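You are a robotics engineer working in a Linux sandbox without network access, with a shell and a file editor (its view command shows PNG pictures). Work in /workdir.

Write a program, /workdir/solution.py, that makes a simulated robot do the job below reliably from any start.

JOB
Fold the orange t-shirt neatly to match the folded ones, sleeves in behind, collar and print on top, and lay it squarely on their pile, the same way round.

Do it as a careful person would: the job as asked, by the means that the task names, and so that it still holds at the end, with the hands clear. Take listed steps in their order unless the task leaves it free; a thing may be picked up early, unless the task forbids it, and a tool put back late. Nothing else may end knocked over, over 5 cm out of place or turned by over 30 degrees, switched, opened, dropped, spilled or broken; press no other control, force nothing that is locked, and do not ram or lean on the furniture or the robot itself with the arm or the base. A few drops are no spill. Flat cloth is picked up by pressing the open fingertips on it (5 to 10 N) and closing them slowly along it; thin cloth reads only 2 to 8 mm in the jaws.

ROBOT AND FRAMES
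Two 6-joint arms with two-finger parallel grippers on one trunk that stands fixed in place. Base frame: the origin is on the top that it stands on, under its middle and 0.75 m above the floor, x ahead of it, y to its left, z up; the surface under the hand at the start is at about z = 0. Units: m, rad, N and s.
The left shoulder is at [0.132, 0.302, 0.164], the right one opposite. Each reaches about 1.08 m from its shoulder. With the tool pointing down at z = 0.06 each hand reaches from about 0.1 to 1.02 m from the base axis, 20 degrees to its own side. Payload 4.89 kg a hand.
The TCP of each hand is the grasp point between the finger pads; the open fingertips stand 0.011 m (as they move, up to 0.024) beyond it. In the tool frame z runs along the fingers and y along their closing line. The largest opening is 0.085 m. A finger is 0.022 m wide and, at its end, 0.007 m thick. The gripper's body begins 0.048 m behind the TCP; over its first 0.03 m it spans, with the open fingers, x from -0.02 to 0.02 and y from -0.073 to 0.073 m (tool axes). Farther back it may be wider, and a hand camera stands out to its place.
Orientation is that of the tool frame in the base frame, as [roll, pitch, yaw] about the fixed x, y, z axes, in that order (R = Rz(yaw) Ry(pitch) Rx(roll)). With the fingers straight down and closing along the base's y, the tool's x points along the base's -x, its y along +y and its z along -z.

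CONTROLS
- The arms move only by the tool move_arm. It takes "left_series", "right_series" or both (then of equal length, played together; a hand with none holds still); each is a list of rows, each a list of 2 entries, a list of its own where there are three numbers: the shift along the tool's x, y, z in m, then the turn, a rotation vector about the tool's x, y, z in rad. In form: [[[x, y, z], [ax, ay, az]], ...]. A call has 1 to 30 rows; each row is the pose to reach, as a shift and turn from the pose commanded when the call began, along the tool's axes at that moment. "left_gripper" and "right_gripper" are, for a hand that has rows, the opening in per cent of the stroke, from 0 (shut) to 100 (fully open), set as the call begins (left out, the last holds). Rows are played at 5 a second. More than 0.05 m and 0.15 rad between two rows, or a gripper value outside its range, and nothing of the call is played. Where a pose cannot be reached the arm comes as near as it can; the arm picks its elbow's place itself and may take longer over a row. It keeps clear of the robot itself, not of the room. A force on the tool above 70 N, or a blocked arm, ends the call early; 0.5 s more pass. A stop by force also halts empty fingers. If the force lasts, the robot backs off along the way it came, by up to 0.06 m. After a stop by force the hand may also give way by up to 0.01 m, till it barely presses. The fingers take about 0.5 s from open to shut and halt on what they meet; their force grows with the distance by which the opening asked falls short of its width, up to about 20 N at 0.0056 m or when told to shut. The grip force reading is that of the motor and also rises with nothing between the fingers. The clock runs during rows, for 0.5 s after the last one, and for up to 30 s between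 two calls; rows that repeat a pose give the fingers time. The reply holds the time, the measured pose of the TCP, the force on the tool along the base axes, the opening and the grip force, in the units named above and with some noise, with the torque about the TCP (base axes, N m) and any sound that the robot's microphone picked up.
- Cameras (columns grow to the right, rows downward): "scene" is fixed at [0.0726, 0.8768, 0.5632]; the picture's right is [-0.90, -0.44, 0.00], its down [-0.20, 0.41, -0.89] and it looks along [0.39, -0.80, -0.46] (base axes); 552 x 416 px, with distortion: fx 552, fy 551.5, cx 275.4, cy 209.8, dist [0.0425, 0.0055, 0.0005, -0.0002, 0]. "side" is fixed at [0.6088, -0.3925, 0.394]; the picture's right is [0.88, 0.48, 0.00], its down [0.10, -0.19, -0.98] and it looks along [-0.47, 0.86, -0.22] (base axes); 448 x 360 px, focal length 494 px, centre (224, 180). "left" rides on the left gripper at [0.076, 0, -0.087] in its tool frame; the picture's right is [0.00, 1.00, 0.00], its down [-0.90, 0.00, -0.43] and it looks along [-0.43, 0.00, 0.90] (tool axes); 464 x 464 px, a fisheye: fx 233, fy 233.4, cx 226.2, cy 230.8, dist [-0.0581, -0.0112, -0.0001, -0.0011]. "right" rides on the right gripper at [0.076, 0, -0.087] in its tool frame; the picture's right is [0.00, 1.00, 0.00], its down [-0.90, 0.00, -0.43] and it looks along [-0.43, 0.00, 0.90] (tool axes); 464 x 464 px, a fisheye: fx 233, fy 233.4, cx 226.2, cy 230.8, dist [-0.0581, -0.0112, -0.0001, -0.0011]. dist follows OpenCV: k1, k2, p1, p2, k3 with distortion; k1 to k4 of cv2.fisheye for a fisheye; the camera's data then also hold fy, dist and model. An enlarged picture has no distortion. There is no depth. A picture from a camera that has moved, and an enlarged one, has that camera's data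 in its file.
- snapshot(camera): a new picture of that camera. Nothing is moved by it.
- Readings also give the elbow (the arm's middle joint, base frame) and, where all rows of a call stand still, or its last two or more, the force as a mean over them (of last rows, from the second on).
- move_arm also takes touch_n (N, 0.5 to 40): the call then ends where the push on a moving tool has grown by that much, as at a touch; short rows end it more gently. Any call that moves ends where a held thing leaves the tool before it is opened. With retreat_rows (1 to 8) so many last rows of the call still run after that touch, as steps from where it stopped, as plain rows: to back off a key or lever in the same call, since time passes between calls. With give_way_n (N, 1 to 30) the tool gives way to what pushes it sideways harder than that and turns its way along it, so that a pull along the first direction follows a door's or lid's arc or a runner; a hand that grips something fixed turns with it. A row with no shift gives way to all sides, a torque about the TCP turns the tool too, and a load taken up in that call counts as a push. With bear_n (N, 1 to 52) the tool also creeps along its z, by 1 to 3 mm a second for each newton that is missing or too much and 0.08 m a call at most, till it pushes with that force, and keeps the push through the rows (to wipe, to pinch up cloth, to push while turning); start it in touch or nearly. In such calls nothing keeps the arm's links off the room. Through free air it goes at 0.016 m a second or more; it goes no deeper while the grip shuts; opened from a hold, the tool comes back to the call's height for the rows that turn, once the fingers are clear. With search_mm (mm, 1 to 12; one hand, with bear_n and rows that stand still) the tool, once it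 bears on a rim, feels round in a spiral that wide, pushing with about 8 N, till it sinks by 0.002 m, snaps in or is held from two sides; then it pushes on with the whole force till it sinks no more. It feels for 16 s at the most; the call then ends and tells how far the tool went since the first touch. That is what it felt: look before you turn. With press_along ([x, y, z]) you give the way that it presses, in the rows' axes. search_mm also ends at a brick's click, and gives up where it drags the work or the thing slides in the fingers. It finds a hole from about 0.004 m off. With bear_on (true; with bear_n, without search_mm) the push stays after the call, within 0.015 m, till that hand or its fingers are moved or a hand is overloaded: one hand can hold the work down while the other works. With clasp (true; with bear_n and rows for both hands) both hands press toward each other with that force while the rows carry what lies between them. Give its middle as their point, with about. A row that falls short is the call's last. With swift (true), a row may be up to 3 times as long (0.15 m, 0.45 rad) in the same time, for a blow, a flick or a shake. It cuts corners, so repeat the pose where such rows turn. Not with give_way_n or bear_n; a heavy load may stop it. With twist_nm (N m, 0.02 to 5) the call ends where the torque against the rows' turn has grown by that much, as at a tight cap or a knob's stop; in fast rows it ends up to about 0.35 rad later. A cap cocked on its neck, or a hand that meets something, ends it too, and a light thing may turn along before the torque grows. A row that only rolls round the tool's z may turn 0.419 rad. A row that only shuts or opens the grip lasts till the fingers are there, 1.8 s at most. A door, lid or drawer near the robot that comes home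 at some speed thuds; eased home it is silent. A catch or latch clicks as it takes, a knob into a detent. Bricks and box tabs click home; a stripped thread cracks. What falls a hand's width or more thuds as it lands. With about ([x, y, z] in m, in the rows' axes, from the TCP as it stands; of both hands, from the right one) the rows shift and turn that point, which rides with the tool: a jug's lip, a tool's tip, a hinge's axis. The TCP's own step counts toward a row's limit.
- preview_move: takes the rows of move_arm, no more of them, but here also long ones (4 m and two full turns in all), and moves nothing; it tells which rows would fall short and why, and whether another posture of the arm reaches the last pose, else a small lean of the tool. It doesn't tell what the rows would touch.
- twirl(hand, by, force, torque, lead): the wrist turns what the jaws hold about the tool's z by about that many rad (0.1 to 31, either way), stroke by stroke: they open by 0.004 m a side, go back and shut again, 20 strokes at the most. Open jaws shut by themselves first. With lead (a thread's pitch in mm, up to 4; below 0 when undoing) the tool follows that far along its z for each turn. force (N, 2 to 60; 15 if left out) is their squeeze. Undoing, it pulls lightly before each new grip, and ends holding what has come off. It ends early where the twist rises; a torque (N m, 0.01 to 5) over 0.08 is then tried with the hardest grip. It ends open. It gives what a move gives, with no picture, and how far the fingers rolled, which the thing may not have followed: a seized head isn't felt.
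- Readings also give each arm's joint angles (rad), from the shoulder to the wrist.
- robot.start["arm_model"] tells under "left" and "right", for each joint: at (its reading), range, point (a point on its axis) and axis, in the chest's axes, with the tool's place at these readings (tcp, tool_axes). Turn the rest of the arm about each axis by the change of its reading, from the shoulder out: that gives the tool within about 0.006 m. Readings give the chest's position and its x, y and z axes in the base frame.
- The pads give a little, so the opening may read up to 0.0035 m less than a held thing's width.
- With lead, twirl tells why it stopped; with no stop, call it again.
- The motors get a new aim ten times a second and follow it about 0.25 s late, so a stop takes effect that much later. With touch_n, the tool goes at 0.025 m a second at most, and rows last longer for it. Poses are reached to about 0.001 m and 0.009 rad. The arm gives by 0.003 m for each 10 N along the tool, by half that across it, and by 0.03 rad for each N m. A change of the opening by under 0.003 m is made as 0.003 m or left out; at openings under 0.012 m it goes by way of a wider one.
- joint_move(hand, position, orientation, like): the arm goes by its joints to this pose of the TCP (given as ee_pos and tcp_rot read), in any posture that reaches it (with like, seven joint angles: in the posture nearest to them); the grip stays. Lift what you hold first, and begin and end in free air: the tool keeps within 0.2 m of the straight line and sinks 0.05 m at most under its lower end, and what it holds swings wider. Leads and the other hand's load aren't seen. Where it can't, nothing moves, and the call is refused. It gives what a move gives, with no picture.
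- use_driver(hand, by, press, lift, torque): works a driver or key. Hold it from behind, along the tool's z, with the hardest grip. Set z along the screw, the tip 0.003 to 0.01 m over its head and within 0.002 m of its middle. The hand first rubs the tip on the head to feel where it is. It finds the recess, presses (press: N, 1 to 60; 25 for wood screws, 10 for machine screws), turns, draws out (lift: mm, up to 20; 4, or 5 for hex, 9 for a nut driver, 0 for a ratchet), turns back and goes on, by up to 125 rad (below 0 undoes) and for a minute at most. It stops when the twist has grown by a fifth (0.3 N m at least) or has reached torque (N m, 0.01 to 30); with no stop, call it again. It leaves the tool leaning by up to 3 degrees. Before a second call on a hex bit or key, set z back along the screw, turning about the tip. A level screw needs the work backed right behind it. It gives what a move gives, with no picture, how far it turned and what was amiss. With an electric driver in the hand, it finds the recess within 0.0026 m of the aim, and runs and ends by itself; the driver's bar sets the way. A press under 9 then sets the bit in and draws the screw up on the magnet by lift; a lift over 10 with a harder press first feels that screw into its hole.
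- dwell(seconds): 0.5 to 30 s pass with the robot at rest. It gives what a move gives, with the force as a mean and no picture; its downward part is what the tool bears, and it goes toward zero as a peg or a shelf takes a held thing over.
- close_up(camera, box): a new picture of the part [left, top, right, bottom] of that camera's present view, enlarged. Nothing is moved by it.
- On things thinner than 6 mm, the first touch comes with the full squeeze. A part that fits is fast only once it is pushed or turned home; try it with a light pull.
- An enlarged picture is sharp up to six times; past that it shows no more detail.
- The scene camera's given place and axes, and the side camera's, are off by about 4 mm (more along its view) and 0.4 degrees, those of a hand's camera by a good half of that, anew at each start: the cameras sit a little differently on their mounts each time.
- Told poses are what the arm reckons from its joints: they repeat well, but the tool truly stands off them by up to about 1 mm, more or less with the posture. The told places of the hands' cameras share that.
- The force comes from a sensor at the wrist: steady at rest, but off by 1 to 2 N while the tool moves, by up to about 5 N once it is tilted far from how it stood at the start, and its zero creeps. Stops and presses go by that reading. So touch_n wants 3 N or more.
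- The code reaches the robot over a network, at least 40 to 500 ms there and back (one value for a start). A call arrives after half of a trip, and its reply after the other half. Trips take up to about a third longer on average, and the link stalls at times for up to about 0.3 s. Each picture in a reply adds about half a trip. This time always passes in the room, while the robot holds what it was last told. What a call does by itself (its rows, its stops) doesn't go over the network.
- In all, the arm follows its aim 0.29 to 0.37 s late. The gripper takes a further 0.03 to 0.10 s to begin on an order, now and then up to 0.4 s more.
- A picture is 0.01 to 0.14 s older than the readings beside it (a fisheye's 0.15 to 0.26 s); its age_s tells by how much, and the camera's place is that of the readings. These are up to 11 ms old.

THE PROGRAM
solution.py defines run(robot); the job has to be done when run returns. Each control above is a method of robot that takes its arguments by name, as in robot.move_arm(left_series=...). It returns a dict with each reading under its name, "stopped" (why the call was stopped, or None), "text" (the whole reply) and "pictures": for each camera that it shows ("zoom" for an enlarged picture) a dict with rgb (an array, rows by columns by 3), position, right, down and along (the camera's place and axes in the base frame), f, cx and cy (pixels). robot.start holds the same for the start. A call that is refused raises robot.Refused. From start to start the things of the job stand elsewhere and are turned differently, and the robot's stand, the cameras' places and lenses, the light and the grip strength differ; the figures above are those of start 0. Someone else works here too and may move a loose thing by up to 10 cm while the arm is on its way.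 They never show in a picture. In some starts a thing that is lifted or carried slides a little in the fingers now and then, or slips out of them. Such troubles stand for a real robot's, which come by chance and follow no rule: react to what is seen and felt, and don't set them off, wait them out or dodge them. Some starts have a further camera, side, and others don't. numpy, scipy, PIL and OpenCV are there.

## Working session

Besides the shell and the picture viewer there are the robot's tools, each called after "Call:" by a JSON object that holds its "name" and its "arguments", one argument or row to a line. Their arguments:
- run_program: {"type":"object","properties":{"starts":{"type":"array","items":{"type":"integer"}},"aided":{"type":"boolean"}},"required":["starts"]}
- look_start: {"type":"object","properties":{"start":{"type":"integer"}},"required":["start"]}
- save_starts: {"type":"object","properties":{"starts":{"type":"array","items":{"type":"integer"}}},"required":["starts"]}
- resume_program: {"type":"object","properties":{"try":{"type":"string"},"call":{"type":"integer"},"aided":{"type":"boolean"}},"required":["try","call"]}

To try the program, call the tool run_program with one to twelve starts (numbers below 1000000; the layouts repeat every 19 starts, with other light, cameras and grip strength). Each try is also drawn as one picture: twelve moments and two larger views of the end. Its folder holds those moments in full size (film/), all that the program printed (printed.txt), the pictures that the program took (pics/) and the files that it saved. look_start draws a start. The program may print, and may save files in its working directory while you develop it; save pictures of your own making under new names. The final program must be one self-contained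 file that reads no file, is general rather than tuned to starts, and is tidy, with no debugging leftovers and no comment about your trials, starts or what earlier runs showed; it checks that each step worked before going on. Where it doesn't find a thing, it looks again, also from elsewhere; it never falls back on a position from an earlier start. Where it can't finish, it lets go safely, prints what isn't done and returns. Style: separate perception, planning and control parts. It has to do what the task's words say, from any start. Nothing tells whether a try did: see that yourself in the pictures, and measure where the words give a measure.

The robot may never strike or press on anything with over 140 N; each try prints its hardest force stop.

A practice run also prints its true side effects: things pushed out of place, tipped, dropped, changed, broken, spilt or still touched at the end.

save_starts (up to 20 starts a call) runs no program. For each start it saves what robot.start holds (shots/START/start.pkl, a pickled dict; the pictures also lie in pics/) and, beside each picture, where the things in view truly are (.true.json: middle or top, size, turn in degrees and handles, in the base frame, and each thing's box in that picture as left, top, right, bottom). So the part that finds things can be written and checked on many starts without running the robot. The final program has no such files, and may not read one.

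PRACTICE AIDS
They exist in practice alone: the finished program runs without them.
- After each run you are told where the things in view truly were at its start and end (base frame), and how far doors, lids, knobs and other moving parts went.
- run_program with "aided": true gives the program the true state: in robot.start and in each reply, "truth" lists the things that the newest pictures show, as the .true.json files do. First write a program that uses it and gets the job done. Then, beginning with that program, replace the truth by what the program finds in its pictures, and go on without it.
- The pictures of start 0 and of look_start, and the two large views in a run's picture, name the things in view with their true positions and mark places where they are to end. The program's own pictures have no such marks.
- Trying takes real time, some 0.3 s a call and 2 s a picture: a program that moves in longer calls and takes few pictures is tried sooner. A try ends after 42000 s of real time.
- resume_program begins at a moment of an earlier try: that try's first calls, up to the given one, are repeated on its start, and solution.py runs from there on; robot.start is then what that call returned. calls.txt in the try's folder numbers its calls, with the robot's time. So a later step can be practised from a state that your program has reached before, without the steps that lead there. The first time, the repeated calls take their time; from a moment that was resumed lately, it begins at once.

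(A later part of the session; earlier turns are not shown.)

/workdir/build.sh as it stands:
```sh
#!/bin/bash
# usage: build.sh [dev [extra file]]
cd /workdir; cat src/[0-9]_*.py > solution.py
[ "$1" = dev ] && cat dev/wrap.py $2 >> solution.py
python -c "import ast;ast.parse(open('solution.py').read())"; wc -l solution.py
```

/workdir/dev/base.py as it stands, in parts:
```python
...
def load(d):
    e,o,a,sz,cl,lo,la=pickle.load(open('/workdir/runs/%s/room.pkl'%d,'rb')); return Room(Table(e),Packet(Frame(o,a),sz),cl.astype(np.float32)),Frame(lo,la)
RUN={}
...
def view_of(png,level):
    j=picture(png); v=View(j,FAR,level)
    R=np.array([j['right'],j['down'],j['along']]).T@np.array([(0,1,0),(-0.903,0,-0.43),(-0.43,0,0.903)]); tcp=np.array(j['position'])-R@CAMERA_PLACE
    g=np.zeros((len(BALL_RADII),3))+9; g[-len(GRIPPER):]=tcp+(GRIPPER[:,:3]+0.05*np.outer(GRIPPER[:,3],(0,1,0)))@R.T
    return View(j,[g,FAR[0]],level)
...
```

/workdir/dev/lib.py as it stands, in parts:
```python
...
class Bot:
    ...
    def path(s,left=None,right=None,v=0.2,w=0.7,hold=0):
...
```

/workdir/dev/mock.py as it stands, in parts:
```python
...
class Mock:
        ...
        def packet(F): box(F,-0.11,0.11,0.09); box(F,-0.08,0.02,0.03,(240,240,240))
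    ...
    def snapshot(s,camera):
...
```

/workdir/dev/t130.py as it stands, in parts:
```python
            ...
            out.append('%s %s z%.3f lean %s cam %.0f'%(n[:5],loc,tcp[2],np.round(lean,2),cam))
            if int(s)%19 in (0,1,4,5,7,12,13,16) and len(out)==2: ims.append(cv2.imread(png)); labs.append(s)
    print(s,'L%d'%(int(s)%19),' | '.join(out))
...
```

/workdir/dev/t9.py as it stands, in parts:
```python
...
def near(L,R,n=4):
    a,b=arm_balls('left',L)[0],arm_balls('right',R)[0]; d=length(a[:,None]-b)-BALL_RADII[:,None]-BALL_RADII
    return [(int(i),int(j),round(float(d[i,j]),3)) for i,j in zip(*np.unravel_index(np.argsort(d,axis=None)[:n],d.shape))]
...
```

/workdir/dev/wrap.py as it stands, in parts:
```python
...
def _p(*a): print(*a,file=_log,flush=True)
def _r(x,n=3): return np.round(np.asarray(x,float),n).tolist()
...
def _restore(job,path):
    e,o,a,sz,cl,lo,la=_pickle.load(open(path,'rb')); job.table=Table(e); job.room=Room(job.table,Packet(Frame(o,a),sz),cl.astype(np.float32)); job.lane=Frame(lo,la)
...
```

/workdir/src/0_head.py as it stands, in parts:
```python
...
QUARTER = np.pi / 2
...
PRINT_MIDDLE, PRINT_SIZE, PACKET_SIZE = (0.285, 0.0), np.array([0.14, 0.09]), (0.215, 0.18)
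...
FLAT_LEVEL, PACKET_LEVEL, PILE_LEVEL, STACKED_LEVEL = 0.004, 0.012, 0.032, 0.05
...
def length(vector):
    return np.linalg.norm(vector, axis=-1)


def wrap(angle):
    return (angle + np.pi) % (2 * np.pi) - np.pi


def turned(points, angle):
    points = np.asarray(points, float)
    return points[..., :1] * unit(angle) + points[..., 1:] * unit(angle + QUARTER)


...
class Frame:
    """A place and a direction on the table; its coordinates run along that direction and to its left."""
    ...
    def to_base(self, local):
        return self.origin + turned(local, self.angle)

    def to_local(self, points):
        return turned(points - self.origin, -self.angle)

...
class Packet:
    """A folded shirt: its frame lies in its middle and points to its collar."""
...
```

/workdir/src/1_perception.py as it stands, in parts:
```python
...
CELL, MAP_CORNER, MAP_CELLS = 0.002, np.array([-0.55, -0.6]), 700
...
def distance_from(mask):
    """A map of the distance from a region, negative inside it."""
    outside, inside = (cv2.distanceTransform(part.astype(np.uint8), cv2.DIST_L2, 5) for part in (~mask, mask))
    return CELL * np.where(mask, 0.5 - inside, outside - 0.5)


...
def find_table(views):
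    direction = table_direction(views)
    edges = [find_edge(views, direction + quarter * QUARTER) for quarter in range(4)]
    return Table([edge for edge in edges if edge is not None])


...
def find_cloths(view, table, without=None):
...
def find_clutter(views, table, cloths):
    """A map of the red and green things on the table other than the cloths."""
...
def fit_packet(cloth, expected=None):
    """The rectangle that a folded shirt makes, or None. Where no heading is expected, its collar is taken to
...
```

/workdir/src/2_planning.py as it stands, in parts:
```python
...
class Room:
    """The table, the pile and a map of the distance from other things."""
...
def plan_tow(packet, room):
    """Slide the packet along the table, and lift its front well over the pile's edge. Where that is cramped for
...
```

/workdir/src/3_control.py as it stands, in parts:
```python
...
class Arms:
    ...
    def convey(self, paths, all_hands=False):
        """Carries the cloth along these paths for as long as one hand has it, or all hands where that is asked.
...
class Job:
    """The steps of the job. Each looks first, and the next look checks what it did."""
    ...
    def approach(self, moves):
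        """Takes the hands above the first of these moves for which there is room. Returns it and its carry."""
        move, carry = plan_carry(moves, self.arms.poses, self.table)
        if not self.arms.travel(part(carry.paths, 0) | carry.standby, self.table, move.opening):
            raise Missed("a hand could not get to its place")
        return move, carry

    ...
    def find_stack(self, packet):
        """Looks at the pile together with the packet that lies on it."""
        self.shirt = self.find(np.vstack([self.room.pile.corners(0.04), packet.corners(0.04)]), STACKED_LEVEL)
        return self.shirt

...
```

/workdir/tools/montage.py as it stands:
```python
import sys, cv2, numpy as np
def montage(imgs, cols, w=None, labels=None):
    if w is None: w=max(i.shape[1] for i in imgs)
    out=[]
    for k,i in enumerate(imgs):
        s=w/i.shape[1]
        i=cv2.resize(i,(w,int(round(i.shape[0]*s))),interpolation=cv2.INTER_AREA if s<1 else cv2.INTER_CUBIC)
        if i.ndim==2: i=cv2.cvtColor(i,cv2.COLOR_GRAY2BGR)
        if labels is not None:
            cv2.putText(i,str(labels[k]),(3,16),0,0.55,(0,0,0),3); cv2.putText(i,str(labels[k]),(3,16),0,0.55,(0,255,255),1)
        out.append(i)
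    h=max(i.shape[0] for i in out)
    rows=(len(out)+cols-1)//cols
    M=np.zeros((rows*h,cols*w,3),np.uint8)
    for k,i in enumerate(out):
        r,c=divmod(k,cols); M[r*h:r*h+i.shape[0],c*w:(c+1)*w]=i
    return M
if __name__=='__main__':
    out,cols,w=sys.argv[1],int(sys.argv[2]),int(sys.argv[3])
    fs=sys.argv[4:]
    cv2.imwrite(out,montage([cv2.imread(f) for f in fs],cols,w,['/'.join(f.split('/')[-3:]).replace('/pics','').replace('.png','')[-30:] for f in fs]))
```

View /workdir/viz/a.png

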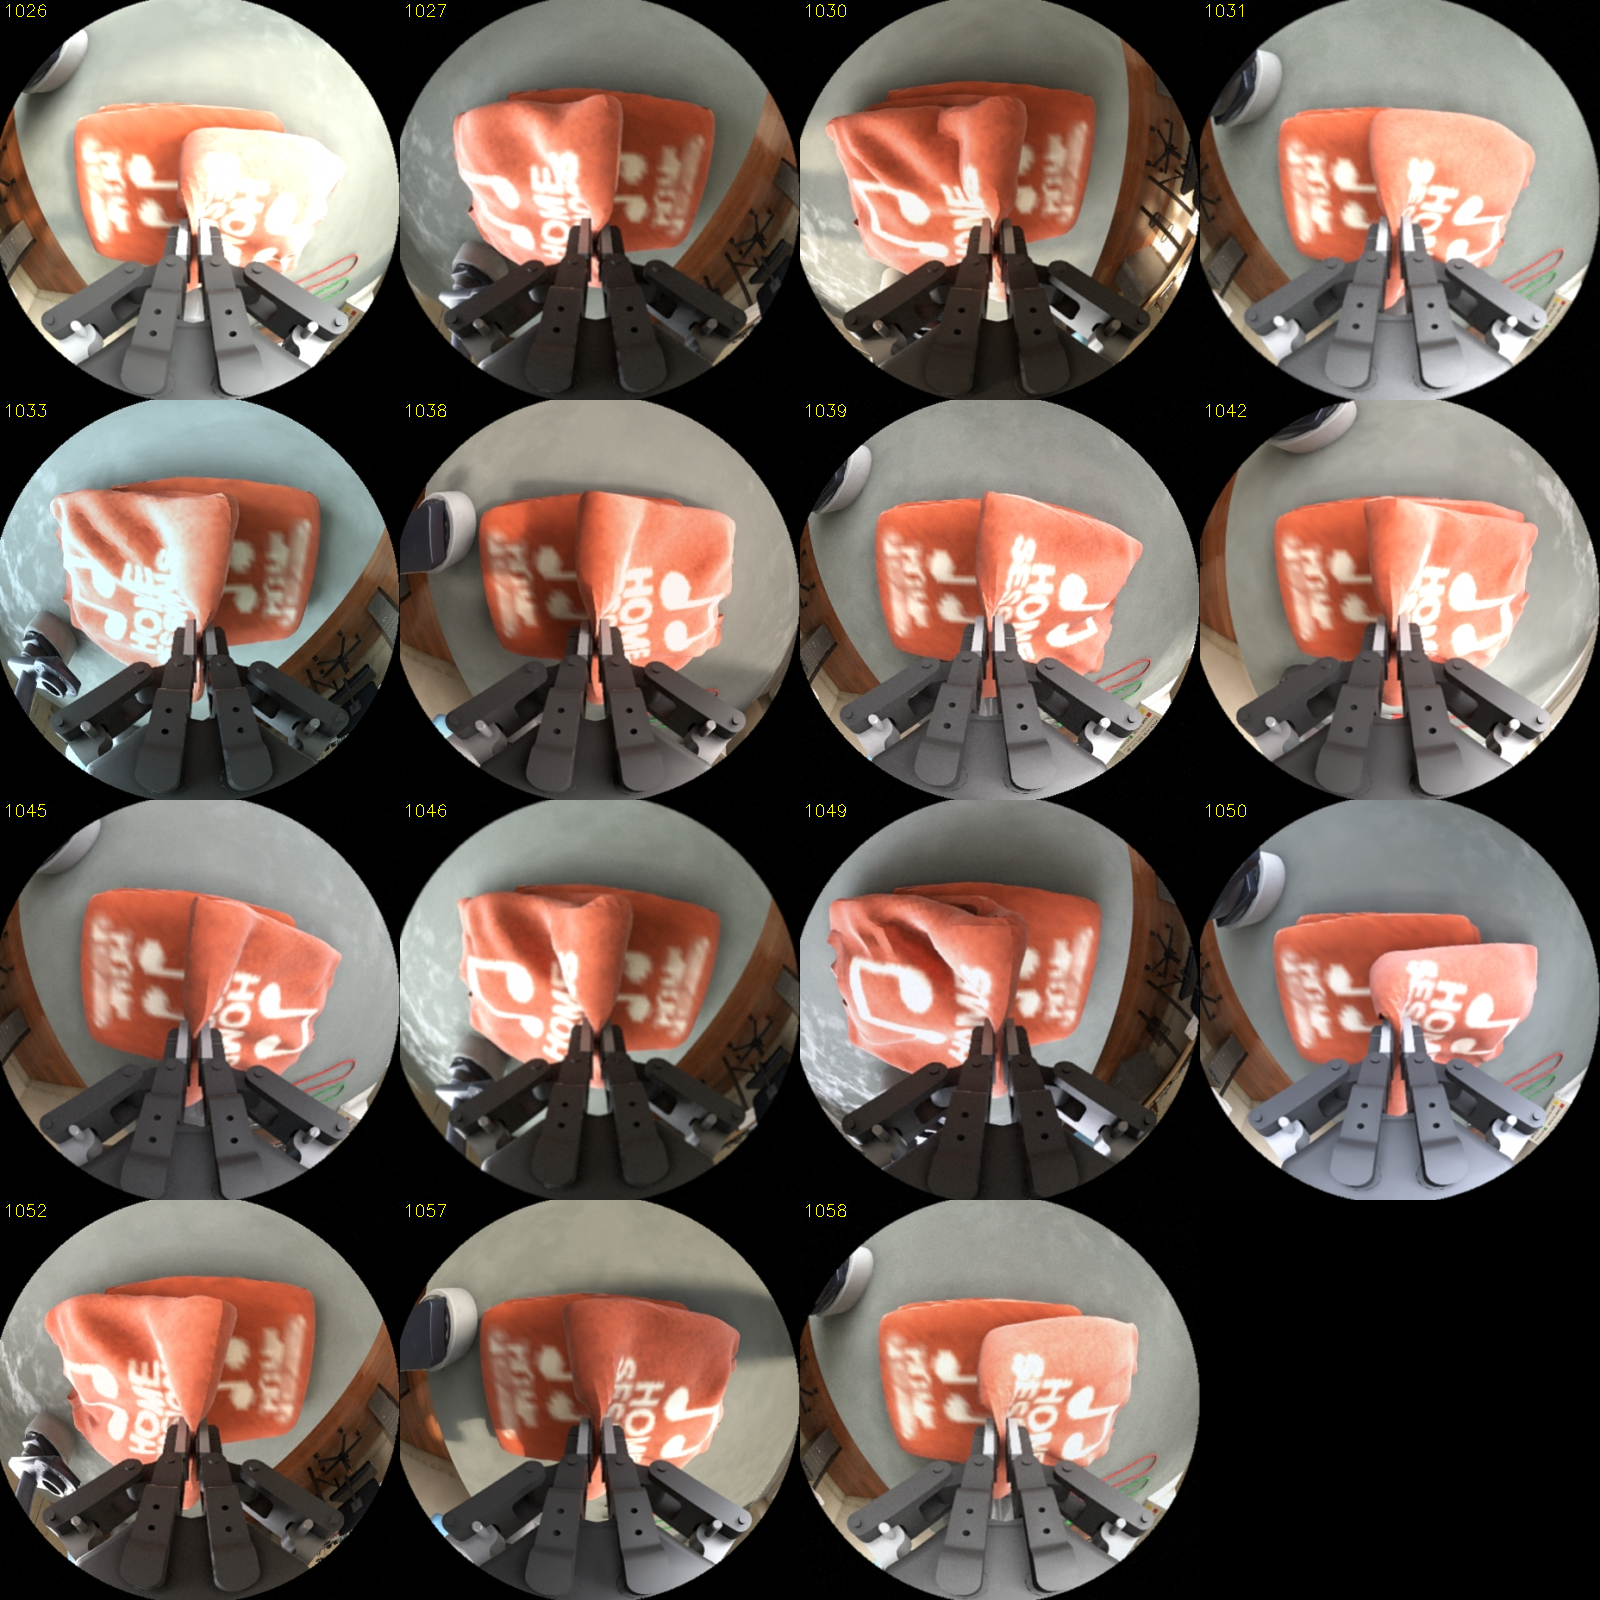

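```bash
cd /workdir; export OMP_NUM_THREADS=1 OPENBLAS_NUM_THREADS=1; sed -e 's/in (0,1,4,5,7,12,13,16) and len(out)==2/in (0,5,8,12,13,16) and len(out)==1/' dev/t130.py > dev/t131.py; python dev/t131.py >/dev/null; cat > dev/t132.py <<'E'
exec(open('/workdir/dev/base.py').read())
for i in (0,5,13,16,12,8,2,7,1):
    room,lane=load(RUN[i]); pk=Packet(Frame(lane.to_base((0.105,0)),lane.angle+np.pi),np.array(PACKET_SIZE))
    m=plan_tow(pk,room); tr=m.options[0][0]; F=room.pile.frame
    print('L',i,'start',F.to_local(pk.frame.origin),'ang',np.degrees(wrap(pk.frame.angle-F.angle)).round())
    L=F.to_local(tr[:,:2]); print('  x',(L[-14:,0]*1000).round()); print('  y',(L[-14:,1]*1000).round()); print('  z',(tr[-14:,2]*1000).round()); print('  a',np.degrees(wrap(tr[-14:,3]+QUARTER-F.angle)).round())
E
python dev/t132.py
```

```text
L 0 start [0.196 0.458] ang 73.0
  x [214. 190. 166. 143. 120. 100.  81.  63.  41.  18.  -6. -30. -55. -79.]
  y [-67. -71. -70. -64. -55. -42. -27. -12.  -1.   3.   3.   2.   1.  -0.]
  z [119. 136. 140. 140. 140. 140. 140. 138. 131. 123. 115. 108.  97.  85.]
  a [61. 55. 47. 40. 32. 25. 17. 10.  5.  3.  2.  2.  2.  2.]
L 5 start [0.172 0.459] ang 77.0
  x [218. 194. 170. 146. 124. 103.  84.  64.  42.  18.  -6. -30. -55. -79.]
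  y [-75. -77. -74. -67. -57. -45. -30. -16.  -5.   1.   3.   3.   2.  -0.]
  z [116. 135. 140. 140. 140. 140. 140. 138. 131. 123. 116. 108.  97.  85.]
  a [64. 56. 48. 40. 33. 25. 17. 10.  5.  2.  1.  1.  1.  2.]
L 13 start [0.175 0.448] ang 72.0
  x [216. 192. 169. 146. 124. 103.  84.  64.  42.  18.  -6. -30. -54. -78.]
  y [-76. -74. -69. -62. -52. -40. -25. -12.  -2.   2.   3.   3.   2.   0.]
  z [114. 136. 140. 140. 140. 140. 140. 137. 131. 123. 115. 108.  97.  85.]
  a [60. 52. 44. 37. 29. 22. 14.  8.  4.  2.  1.  1.  1.  2.]
L 16 start [0.401 0.258] ang 36.0
  x [209. 193. 176. 157. 135. 112.  88.  64.  40.  16.  -8. -32. -56. -79.]
  y [-65. -47. -30. -16.  -6.  -0.   3.   2.   1.   0.  -0.  -0.  -0.   0.]
  z [ 82.  87.  93. 106. 125. 140. 140. 137. 130. 123. 115. 107.  97.  85.]
  a [29. 20. 13.  7.  2. -0. -1. -1. -0.  0.  0.  0.  0.  0.]
L 12 start [0.304 0.235] ang 102.0
  x [214. 198. 181. 161. 138. 114.  90.  66.  42.  17.  -7. -31. -55. -80.]
  y [-63. -45. -28. -14.  -5.   1.   3.   3.   2.  -0.  -3.  -4.  -3.   0.]
  z [ 73.  78.  84.  98. 119. 140. 140. 138. 131. 123. 116. 108.  97.  85.]
  a [27. 19. 11.  5.  1. -1. -2. -1. -1.  0.  1.  1.  1. -0.]
L 8 start [0.382 0.547] ang 88.0
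  x [173. 149. 129. 112.  97.  86.  76.  59.  36.  13.  -8. -32. -56. -79.]
  y [-101.  -97.  -85.  -67.  -48.  -26.   -4.   12.   19.   12.    1.   -5.   -6.    0.]
  z [140. 140. 140. 140. 140. 140. 140. 138. 131. 123. 115. 108.  97.  85.]
  a [52. 45. 36. 28. 19. 10.  2. -4. -6. -3.  1.  3.  3.  1.]
L 2 start [0.58  0.364] ang 71.0
  x [232. 208. 184. 160. 136. 112.  89.  65.  41.  18.  -6. -30. -55. -79.]
  y [-48. -43. -38. -35. -32. -28. -24. -18. -13.  -8.  -4.  -1.   0.  -0.]
  z [ 46.  55.  79. 104. 130. 139. 140. 139. 131. 123. 115. 108.  97.  85.]
  a [19. 15. 11.  8.  6.  4.  2. -0. -2. -3. -4. -5. -4. -4.]
L 7 start [0.632 0.223] ang 63.0
  x [223. 200. 177. 155. 133. 111.  89.  66.  42.  18.  -6. -31. -55. -80.]
  y [-76. -69. -59. -49. -37. -26. -16.  -7.  -1.   3.   4.   3.   2.   0.]
  z [ 49.  68.  86. 104. 125. 139. 140. 139. 131. 124. 116. 108.  97.  85.]
  a [ 20.  15.   9.   4.  -0.  -4.  -7.  -9. -10. -10.  -8.  -7.  -5.  -4.]
L 1 start [0.591 0.404] ang 70.0
  x [230. 207. 184. 161. 138. 114.  90.  65.  41.  17.  -7. -32. -56. -80.]
  y [-35. -27. -19. -12.  -6.  -2.  -1.  -0.  -0.  -0.  -0.  -0.  -0.  -0.]
  z [ 45.  57.  77.  99. 123. 140. 140. 138. 131. 123. 115. 108.  97.  85.]
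  a [19. 14. 10.  6.  3.  1.  0.  0.  0.  0.  0.  0.  0.  0.]
```

View /workdir/viz/a.png

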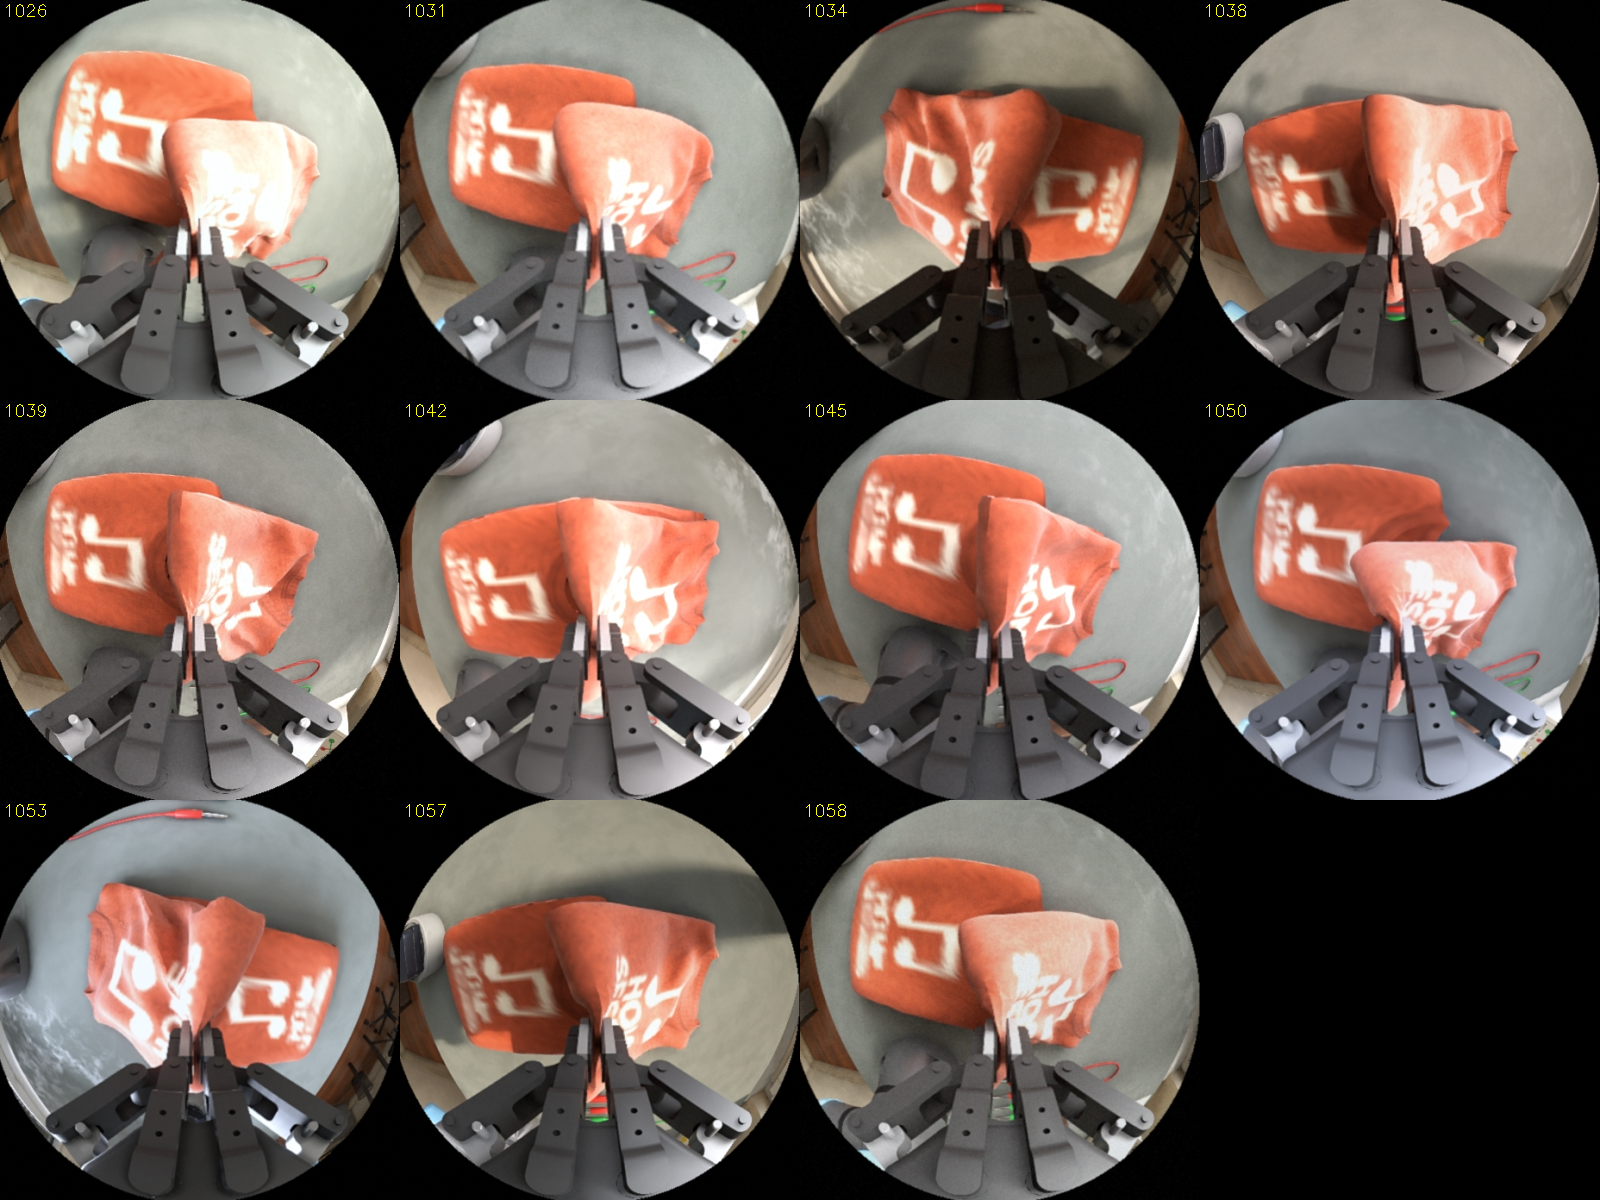

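```bash
cd /workdir; export OMP_NUM_THREADS=1 OPENBLAS_NUM_THREADS=1; cat > dev/t133.py <<'E'
exec(open('/workdir/dev/base.py').read())
for d,pk,pl in (('065_start1050','086_right','088_right'),('065_start1058','085_right','087_right'),('056_start1026',None,'089')):
    if pk is None: continue
    P='/workdir/runs/%s/pics/'%d; s=int(d.split('start')[1]); old,lane=load(RUN[s%19])
    views=[view_of(P+n+'.png',0.0) for n in('002_left','003_right','005_right')]
    table=find_table(views); gl=[c for v in views for c in find_cloths(v,table)]
    clutter=distance_from(find_clutter(views,table,gl))
    c=min(find_cloths(view_of(P+pl+'.png',PILE_LEVEL),table),key=lambda c:length(c.centre-old.pile.frame.origin)); pile=fit_packet(c,old.pile.frame.angle)
    c=min(find_cloths(view_of(P+pk+'.png',PACKET_LEVEL),table,pile),key=lambda c:length(c.centre-lane.origin)); packet=fit_packet(c,lane.angle+np.pi)
    print(d,table.edges,pile,packet)
    room=Room(table,pile,clutter); tr=plan_tow(packet,room).options[0][0]; F=pile.frame
    L=F.to_local(tr[:,:2]); print('  x',(L[:,0]*1000).round()); print('  y',(L[:,1]*1000).round()); print('  z',(tr[:,2]*1000).round()); print('  a',np.degrees(wrap(tr[:,3]+QUARTER-F.angle)).round())
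    pickle.dump((table.edges,pile.frame.origin,pile.frame.angle,pile.size,np.minimum(clutter,9).astype(np.float16),lane.origin,lane.angle),open('/workdir/dev/room%d.pkl'%s,'wb'))
    pickle.dump((packet.frame.origin,packet.frame.angle,packet.size),open('/workdir/dev/packet%d.pkl'%s,'wb'))
    im=np.max([v.rgb*v.seen[...,None] for v in views],0)[:,:,::-1].astype(np.uint8).copy(); im[clutter<0]=(255,0,0)
    px=lambda p:tuple(int(round(v)) for v in (np.asarray(p)-MAP_CORNER)/CELL)
    for t in tr[::2]:
        C=t[:2]+turned(np.array([(0,.09),(0,-.09),(-.21,-.09),(-.21,.09)]),t[3]-QUARTER); cv2.polylines(im,[np.array([px(c) for c in C])],True,(0,255,255),1); cv2.circle(im,px(t[:2]),2,(255,0,255),-1)
    cv2.imwrite('/workdir/viz/r%d.png'%s,im.transpose(1,0,2)[::-1,::-1])
cv2.imwrite('/workdir/viz/a.png',np.hstack([cv2.imread('/workdir/viz/r%d.png'%s) for s in(1050,1058)]))
E
python dev/t133.py; cat runs/065_start1050/pics/000_scene.json; ls runs/063_start1034
```

```text
065_start1050 [(array([0., 1.]), np.float64(0.49846451612903264), False), (array([-1.,  0.]), np.float64(0.12511872146118727), False), (array([ 1., -0.]), np.float64(0.6739791044776126), True)] Packet(frame=Frame(origin=array([ 0.104, -0.196]), angle=np.float64(-0.40976486808841983)), size=array([0.208, 0.176])) Packet(frame=Frame(origin=array([0.452, 0.168]), angle=np.float64(0.9521768084159286)), size=array([0.214, 0.181]))
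  x [154. 165. 182. 198. 213. 229. 245. 260. 274. 286. 295. 304. 311. 317. 321. 322. 320. 316. 307. 295. 279. 261. 241. 219. 195. 171. 148. 125. 105.  89.  76.  60.  40.
  16.  -7. -31. -55. -79.]
  y [375. 354. 337. 319. 301. 282. 264. 246. 226. 205. 183. 161. 138. 115.  91.  67.  43.  19.  -3. -24. -42. -57. -70. -79. -85. -86. -82. -73. -60. -42. -22.  -4.   8.
  10.   7.   3.   1.   0.]
  z [ 26.  45.  45.  45.  45.  45.  45.  45.  45.  45.  45.  45.  45.  45.  45.  45.  45.  45.  45.  45.  53.  72.  95. 119. 139. 140. 140. 140. 140. 140. 140. 137. 131.
 123. 115. 108.  97.  85.]
  a [ 78.  83.  90.  95. 100. 104. 108. 111. 113. 114. 114. 113. 112. 111. 110. 107. 104. 101.  96.  91.  86.  80.  73.  67.  60.  53.  45.  37.  29.  21.  12.   5.   0.
  -1.   1.   2.   2.   2.]
065_start1058 [(array([0., 1.]), np.float64(0.5012387706855796), False), (array([-1.,  0.]), np.float64(0.12128318584070803), False), (array([ 1., -0.]), np.float64(0.6764693877551026), True)] Packet(frame=Frame(origin=array([ 0.132, -0.206]), angle=np.float64(-0.34386717523548427)), size=array([0.206, 0.176])) Packet(frame=Frame(origin=array([0.447, 0.16 ]), angle=np.float64(0.9326242645382656)), size=array([0.209, 0.184]))
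  x [146. 155. 171. 186. 200. 216. 233. 251. 268. 284. 298. 310. 319. 325. 329. 330. 329. 326. 317. 303. 285. 265. 244. 222. 199. 175. 151. 129. 110.  93.  78.  62.  41.
  18.  -6. -30. -54. -78.]
  y [358. 336. 318. 299. 280. 261. 245. 229. 212. 194. 174. 153. 131. 108.  84.  60.  36.  12. -10. -30. -45. -58. -70. -79. -86. -87. -83. -73. -59. -42. -23.  -5.   6.
   8.   4.   1.  -1.  -0.]
  z [ 26.  45.  45.  45.  45.  45.  45.  45.  45.  45.  45.  45.  45.  45.  45.  45.  45.  45.  45.  45.  49.  66.  90. 113. 137. 140. 140. 140. 140. 140. 140. 137. 131.
 123. 115. 108.  97.  85.]
  a [ 73.  78.  85.  91.  96. 101. 105. 110. 114. 116. 117. 118. 117. 115. 113. 110. 107. 103.  99.  93.  86.  79.  73.  66.  60.  53.  45.  37.  29.  20.  12.   5.   0.
  -0.   1.   2.   2.   2.]
{"position": [0.1919, 0.8941, 0.6024], "right": [-0.9873, -0.1586, 0.0], "down": [-0.086, 0.5354, -0.8402], "along": [0.1332, -0.8296, -0.5423], "f": 552.0, "cx": 275.4, "cy": 209.8, "fy": 551.5, "dist": [0.0425, 0.0055, 0.0005, -0.0002, 0], "model": "radial", "age_s": 0.043}calls.txt
film
film.png
log.txt
pics
printed.txt
room.pkl
solution.py
v01.png
v02.png
```

View /workdir/viz/a.png

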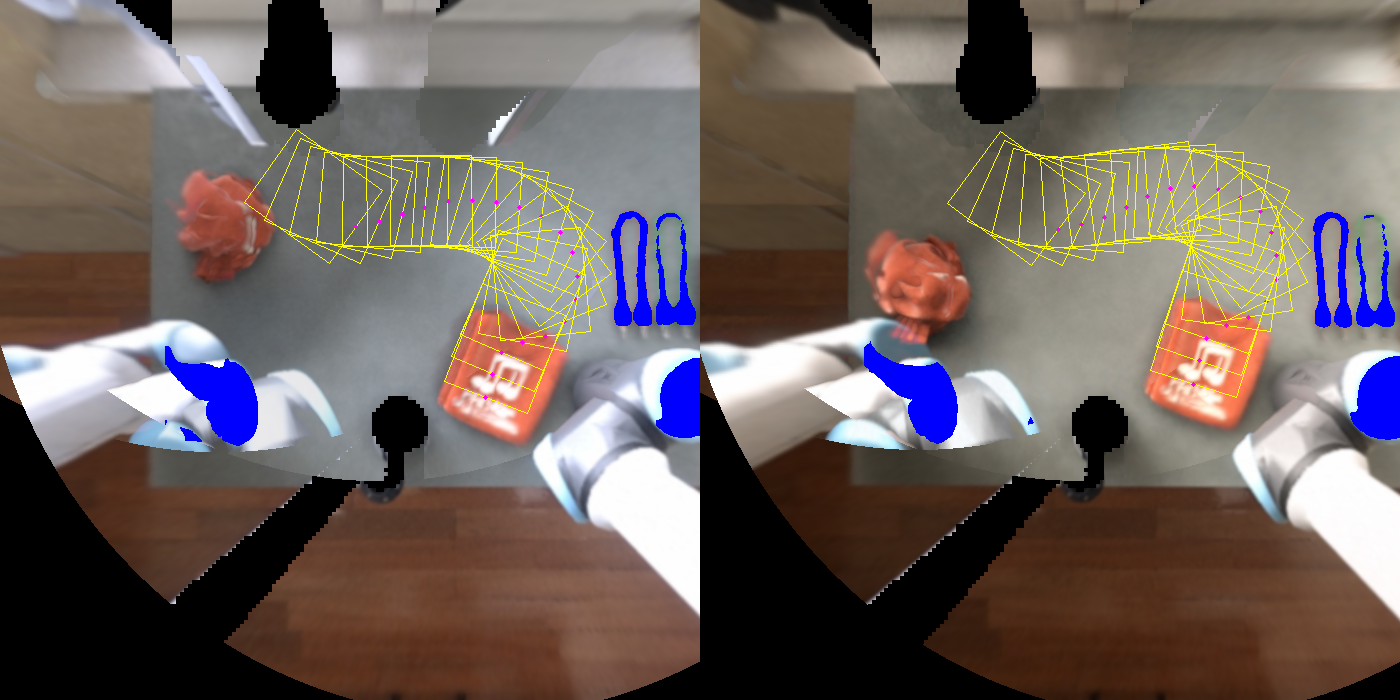

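View /workdir/runs/065_start1058/film/09_192s.png

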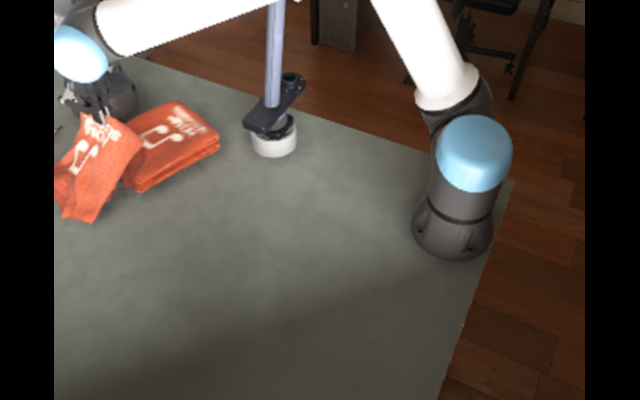

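```bash
cd /workdir; cat > dev/x134.py <<'E'
_WATCH=True
def _box(robot,point,half):
    c=_SCENE; d=point-np.array(c['position']); z=d@np.array(c['along'])
    u,v=c['cx']+c['f']*(d@np.array(c['right']))/z,c['cy']+c['f']*(d@np.array(c['down']))/z; r=c['f']*half/z
    u,v=np.clip(u,r,551-r),np.clip(v,r*.75,415-r*.75)
    return [int(u-r),int(v-r*.75),int(u+r),int(v+r*.75)]
def _resume(robot):
    global _SCENE
    import json
    s=int(_os.getcwd().split('start')[-1].split('_')[0].split('/')[0])
    _SCENE=json.load(open(sorted(__import__('glob').glob('/workdir/runs/0*_start%d/pics/000_scene.json'%s))[0]))
    job=Job(robot); _restore(job,'/workdir/dev/room%d.pkl'%s); o,a,sz=_pickle.load(open('/workdir/dev/packet%d.pkl'%s,'rb')); packet=Packet(Frame(o,a),sz)
    pile=job.room.pile; arms=job.arms; convey=arms.convey
    def watch(hand):
        _p('WATCH',_r(pile.frame.to_local(arms.poses[hand][:2])),round(arms.poses[hand][2],3),round(np.degrees(wrap(arms.poses[hand][3]+QUARTER-pile.frame.angle))))
        robot.snapshot(camera=hand)
        robot.close_up(camera='scene',box=_box(robot,np.array([*pile.frame.to_base((0.1,0)),0.06]),0.22))
    def pieces(paths,all_hands=False):
        (hand,path),=paths.items(); path=np.asarray(path); near=np.flatnonzero(pile.frame.to_local(path[:,:2])[:,0]<0.25); near=near[near>=len(path)-16] if len(path)>16 else near
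        first=0; ok=True
        for k in [k for k in near[near<len(path)-2][::-1][::3][::-1] if path[k,2]>0.06]:
            ok=convey({hand:path[first:k+1]}) and ok; first=k+1; watch(hand)
        ok=convey({hand:path[first:]}) and ok
        if length(path[-1]-path[-2])>0: watch(hand)
        return ok
    if _WATCH: arms.convey=pieces
    move,carry=job.approach([plan_tow(packet,job.room)]); arms.carry(move,carry,job.table)
    job.find_stack(pile)
E
./build.sh dev dev/x134.py
```

```text
1798 solution.py
```

Call:
{"name": "resume_program", "arguments": {
  "try": "065_start1050",
  "call": 73,
  "aided": true
}}

```text
start 1050: the program ran to its end; ended at 201 s after 29 calls; force stops 0; side effects: none; picture: runs/066_start1050/film.png
truly, at the start (base frame, m): orange t-shirt middle [0.396, 0.334, 0.034], its own corners (two of the hem, then the upper outer ends) [[0.467, 0.37, 0.001], [0.406, 0.331, 0.001], [0.308, 0.4, 0.001], [0.469, 0.3, 0.001]], the middle of its top edge [0.316, 0.312, 0.01], 18% lying open; window handle middle [0.779, 0.006, 0.377], turned to 0.0 degrees (shut 0.0, open 90.0)
truly, at the end (base frame, m): orange t-shirt middle [0.109, -0.196, 0.058], its own corners (two of the hem, then the upper outer ends) [[0.196, -0.199, 0.057], [0.179, -0.25, 0.051], [0.112, -0.228, 0.051], [0.125, -0.205, 0.055]], the middle of its top edge [0.206, -0.238, 0.042], 25% lying open; folded orange t-shirt middle [0.103, -0.194, 0.031], turned -112.0 degrees; folded orange t-shirt middle [0.113, -0.194, 0.01], turned -116.0 degrees
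truly, parts that move: window handle turns from 0 (shut) to 90 (open) degrees: 0 at the start, 0 to 0 on the way, 0 at the end; window sash turns from 0 (shut) to 80 (open) degrees: 0 at the start, 0 to 0 on the way, 0 at the end; synthesizer tune knob turns from 0 (shut) to 270 (open) degrees: 135 at the start, 135 to 135 on the way, 135 at the end; synthesizer speed knob turns from 0 (shut) to 270 (open) degrees: 135 at the start, 135 to 135 on the way, 135 at the end; synthesizer decay knob turns from 0 (shut) to 270 (open) degrees: 135 at the start, 135 to 135 on the way, 135 at the end
743 s real, t=201
```

```bash
cd /workdir; ls runs | tail -3; cat runs/066*/log.txt | cut -c1-200
```

```text
065_start1058
065_start1059
066_start1050
Wed Dec 30 01:53:56 2026
STEP plan_tow after #0 t=0
CARRY cost 0.1 gap 0.037 cpu 0.7 l [0.395, 0.087] yaw -35 lean [0.0, 0.0]
  #1 t=177.7 (5s) n=4 left_gripper=58.8 l [0.395, 0.087, 0.116] o=0.0496 F=[-0.3, 0.8, -0.7] r [-0.058, -0.29, 0.42] o=0.0503 F=[-0.4, -0.3, 0.2] 
  #2 t=179.0 (11s) n=3 left_gripper=58.8 l [0.396, 0.086, 0.025] o=0.0500 F=[-2.7, 1.3, 6.3] 
  #3 t=180.6 (33s) n=1 left_gripper=0.0 l [0.397, 0.087, 0.028] o=0.0052 F=[2.1, 2.6, 6.9] 
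  #4 t=185.9 (108s) n=23 l [0.3, -0.353, 0.09] o=0.0044 F=[-0.3, 1.3, -0.8] 
WATCH [0.241, -0.067] 0.09 67
  #7 t=187.4 (25s) n=3 l [0.232, -0.326, 0.14] o=0.0044 F=[0.0, 0.5, -0.7] 
WATCH [0.169, -0.069] 0.14 45
  #10 t=188.9 (25s) n=3 l [0.183, -0.274, 0.14] o=0.0044 F=[-0.5, 0.3, -1.5] 
WATCH [0.102, -0.039] 0.14 22
  #13 t=190.2 (24s) n=2 l [0.172, -0.252, 0.14] o=0.0044 F=[0.1, 0.5, -1.1] 
TAIL -0.026 true hem [0.2, 0.006] [0.198, -0.048] neck [0.233, -0.035]
STEER 0.013 turn 4 aside 0.006
  #15 t=191.6 (31s) n=2 l [0.146, -0.207, 0.131] o=0.0044 F=[0.4, -0.2, -0.6] 
WATCH [0.042, 0.007] 0.131 7
  #18 t=192.8 (93s) n=2 l [0.126, -0.194, 0.123] o=0.0044 F=[0.4, 0.4, -0.9] 
TAIL -0.005 true hem [0.168, 0.018] [0.161, -0.024] neck [0.171, -0.004]
STEER 0.009 turn 3 aside 0.004
  #20 t=194.3 (106s) n=2 l [0.08, -0.178, 0.108] o=0.0044 F=[0.2, -0.1, -0.4] 
WATCH [-0.03, 0.008] 0.108 4
  #23 t=195.6 (83s) n=2 l [0.034, -0.166, 0.084] o=0.0044 F=[-0.3, 0.3, -0.7] 
WATCH [-0.077, 0.0] 0.085 5
  #26 t=197.0 (86s) n=1 left_gripper=58.8 l [0.034, -0.166, 0.084] o=0.0496 F=[-1.0, 0.3, -0.7] 
  #27 t=198.3 (50s) n=3 l [0.015, -0.159, 0.185] o=0.0500 F=[-0.3, 0.5, -1.0] 
  view right [0.03, -0.17, 0.33, 2.85, 0.01, -0.01] cpu 0.1
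  #28 t=201.2 (9s) n=10 left_gripper=58.8 l [0.112, 0.084, 0.42] o=0.0500 F=[-1.6, -0.1, -0.6] r [0.027, -0.171, 0.333] o=0.0503 F=[-0.5, -0.9, 0.3] 
FOUND v01 #29 c=[0.111, -0.196] area=0.039 span=0.267 unseen=0.00 white=1492
TRUTH c [0.109, -0.196, 0.058] own [[0.196, -0.199, 0.057], [0.179, -0.25, 0.051], [0.112, -0.228, 0.051], [0.125, -0.205, 0.055]] neck [0.206, -0.238, 0.042] open 0.25 top 0.083
PILE {'centre': [0.103, -0.194, 0.031]}
PILE {'centre': [0.113, -0.194, 0.01]}
CALLS 29
```

```bash
cd /workdir; ls runs/066_start1050/pics | grep png | tr '\n' ' '; P=runs/066_start1050/pics; python - <<'E'
import glob,cv2,sys
sys.path.insert(0,'tools')
from montage import montage
z=sorted(glob.glob('/workdir/runs/066_start1050/pics/*zoom*.png'))
print(z,[cv2.imread(f).shape for f in z])
cv2.imwrite('viz/a.png',montage([cv2.imread(f) for f in z],3,600,[f[-12:] for f in z]))
l=[f for f in sorted(glob.glob('/workdir/runs/066_start1050/pics/*.png')) if 'zoom' not in f and '/000' not in f]
cv2.imwrite('viz/b.png',montage([cv2.imread(f) for f in l],5,380,[f[-12:] for f in l]))
E
```

```text
092_left.png 098_left.png 099_zoom.png 101_left.png 102_zoom.png 104_left.png 105_zoom.png 107_left.png 109_left.png 110_zoom.png 112_left.png 114_left.png 115_zoom.png 117_left.png 118_zoom.png 123_right.png ['/workdir/runs/066_start1050/pics/099_zoom.png', '/workdir/runs/066_start1050/pics/102_zoom.png', '/workdir/runs/066_start1050/pics/105_zoom.png', '/workdir/runs/066_start1050/pics/110_zoom.png', '/workdir/runs/066_start1050/pics/115_zoom.png', '/workdir/runs/066_start1050/pics/118_zoom.png'] [(417, 552, 3), (417, 552, 3), (417, 552, 3), (417, 552, 3), (417, 552, 3), (417, 552, 3)]
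```

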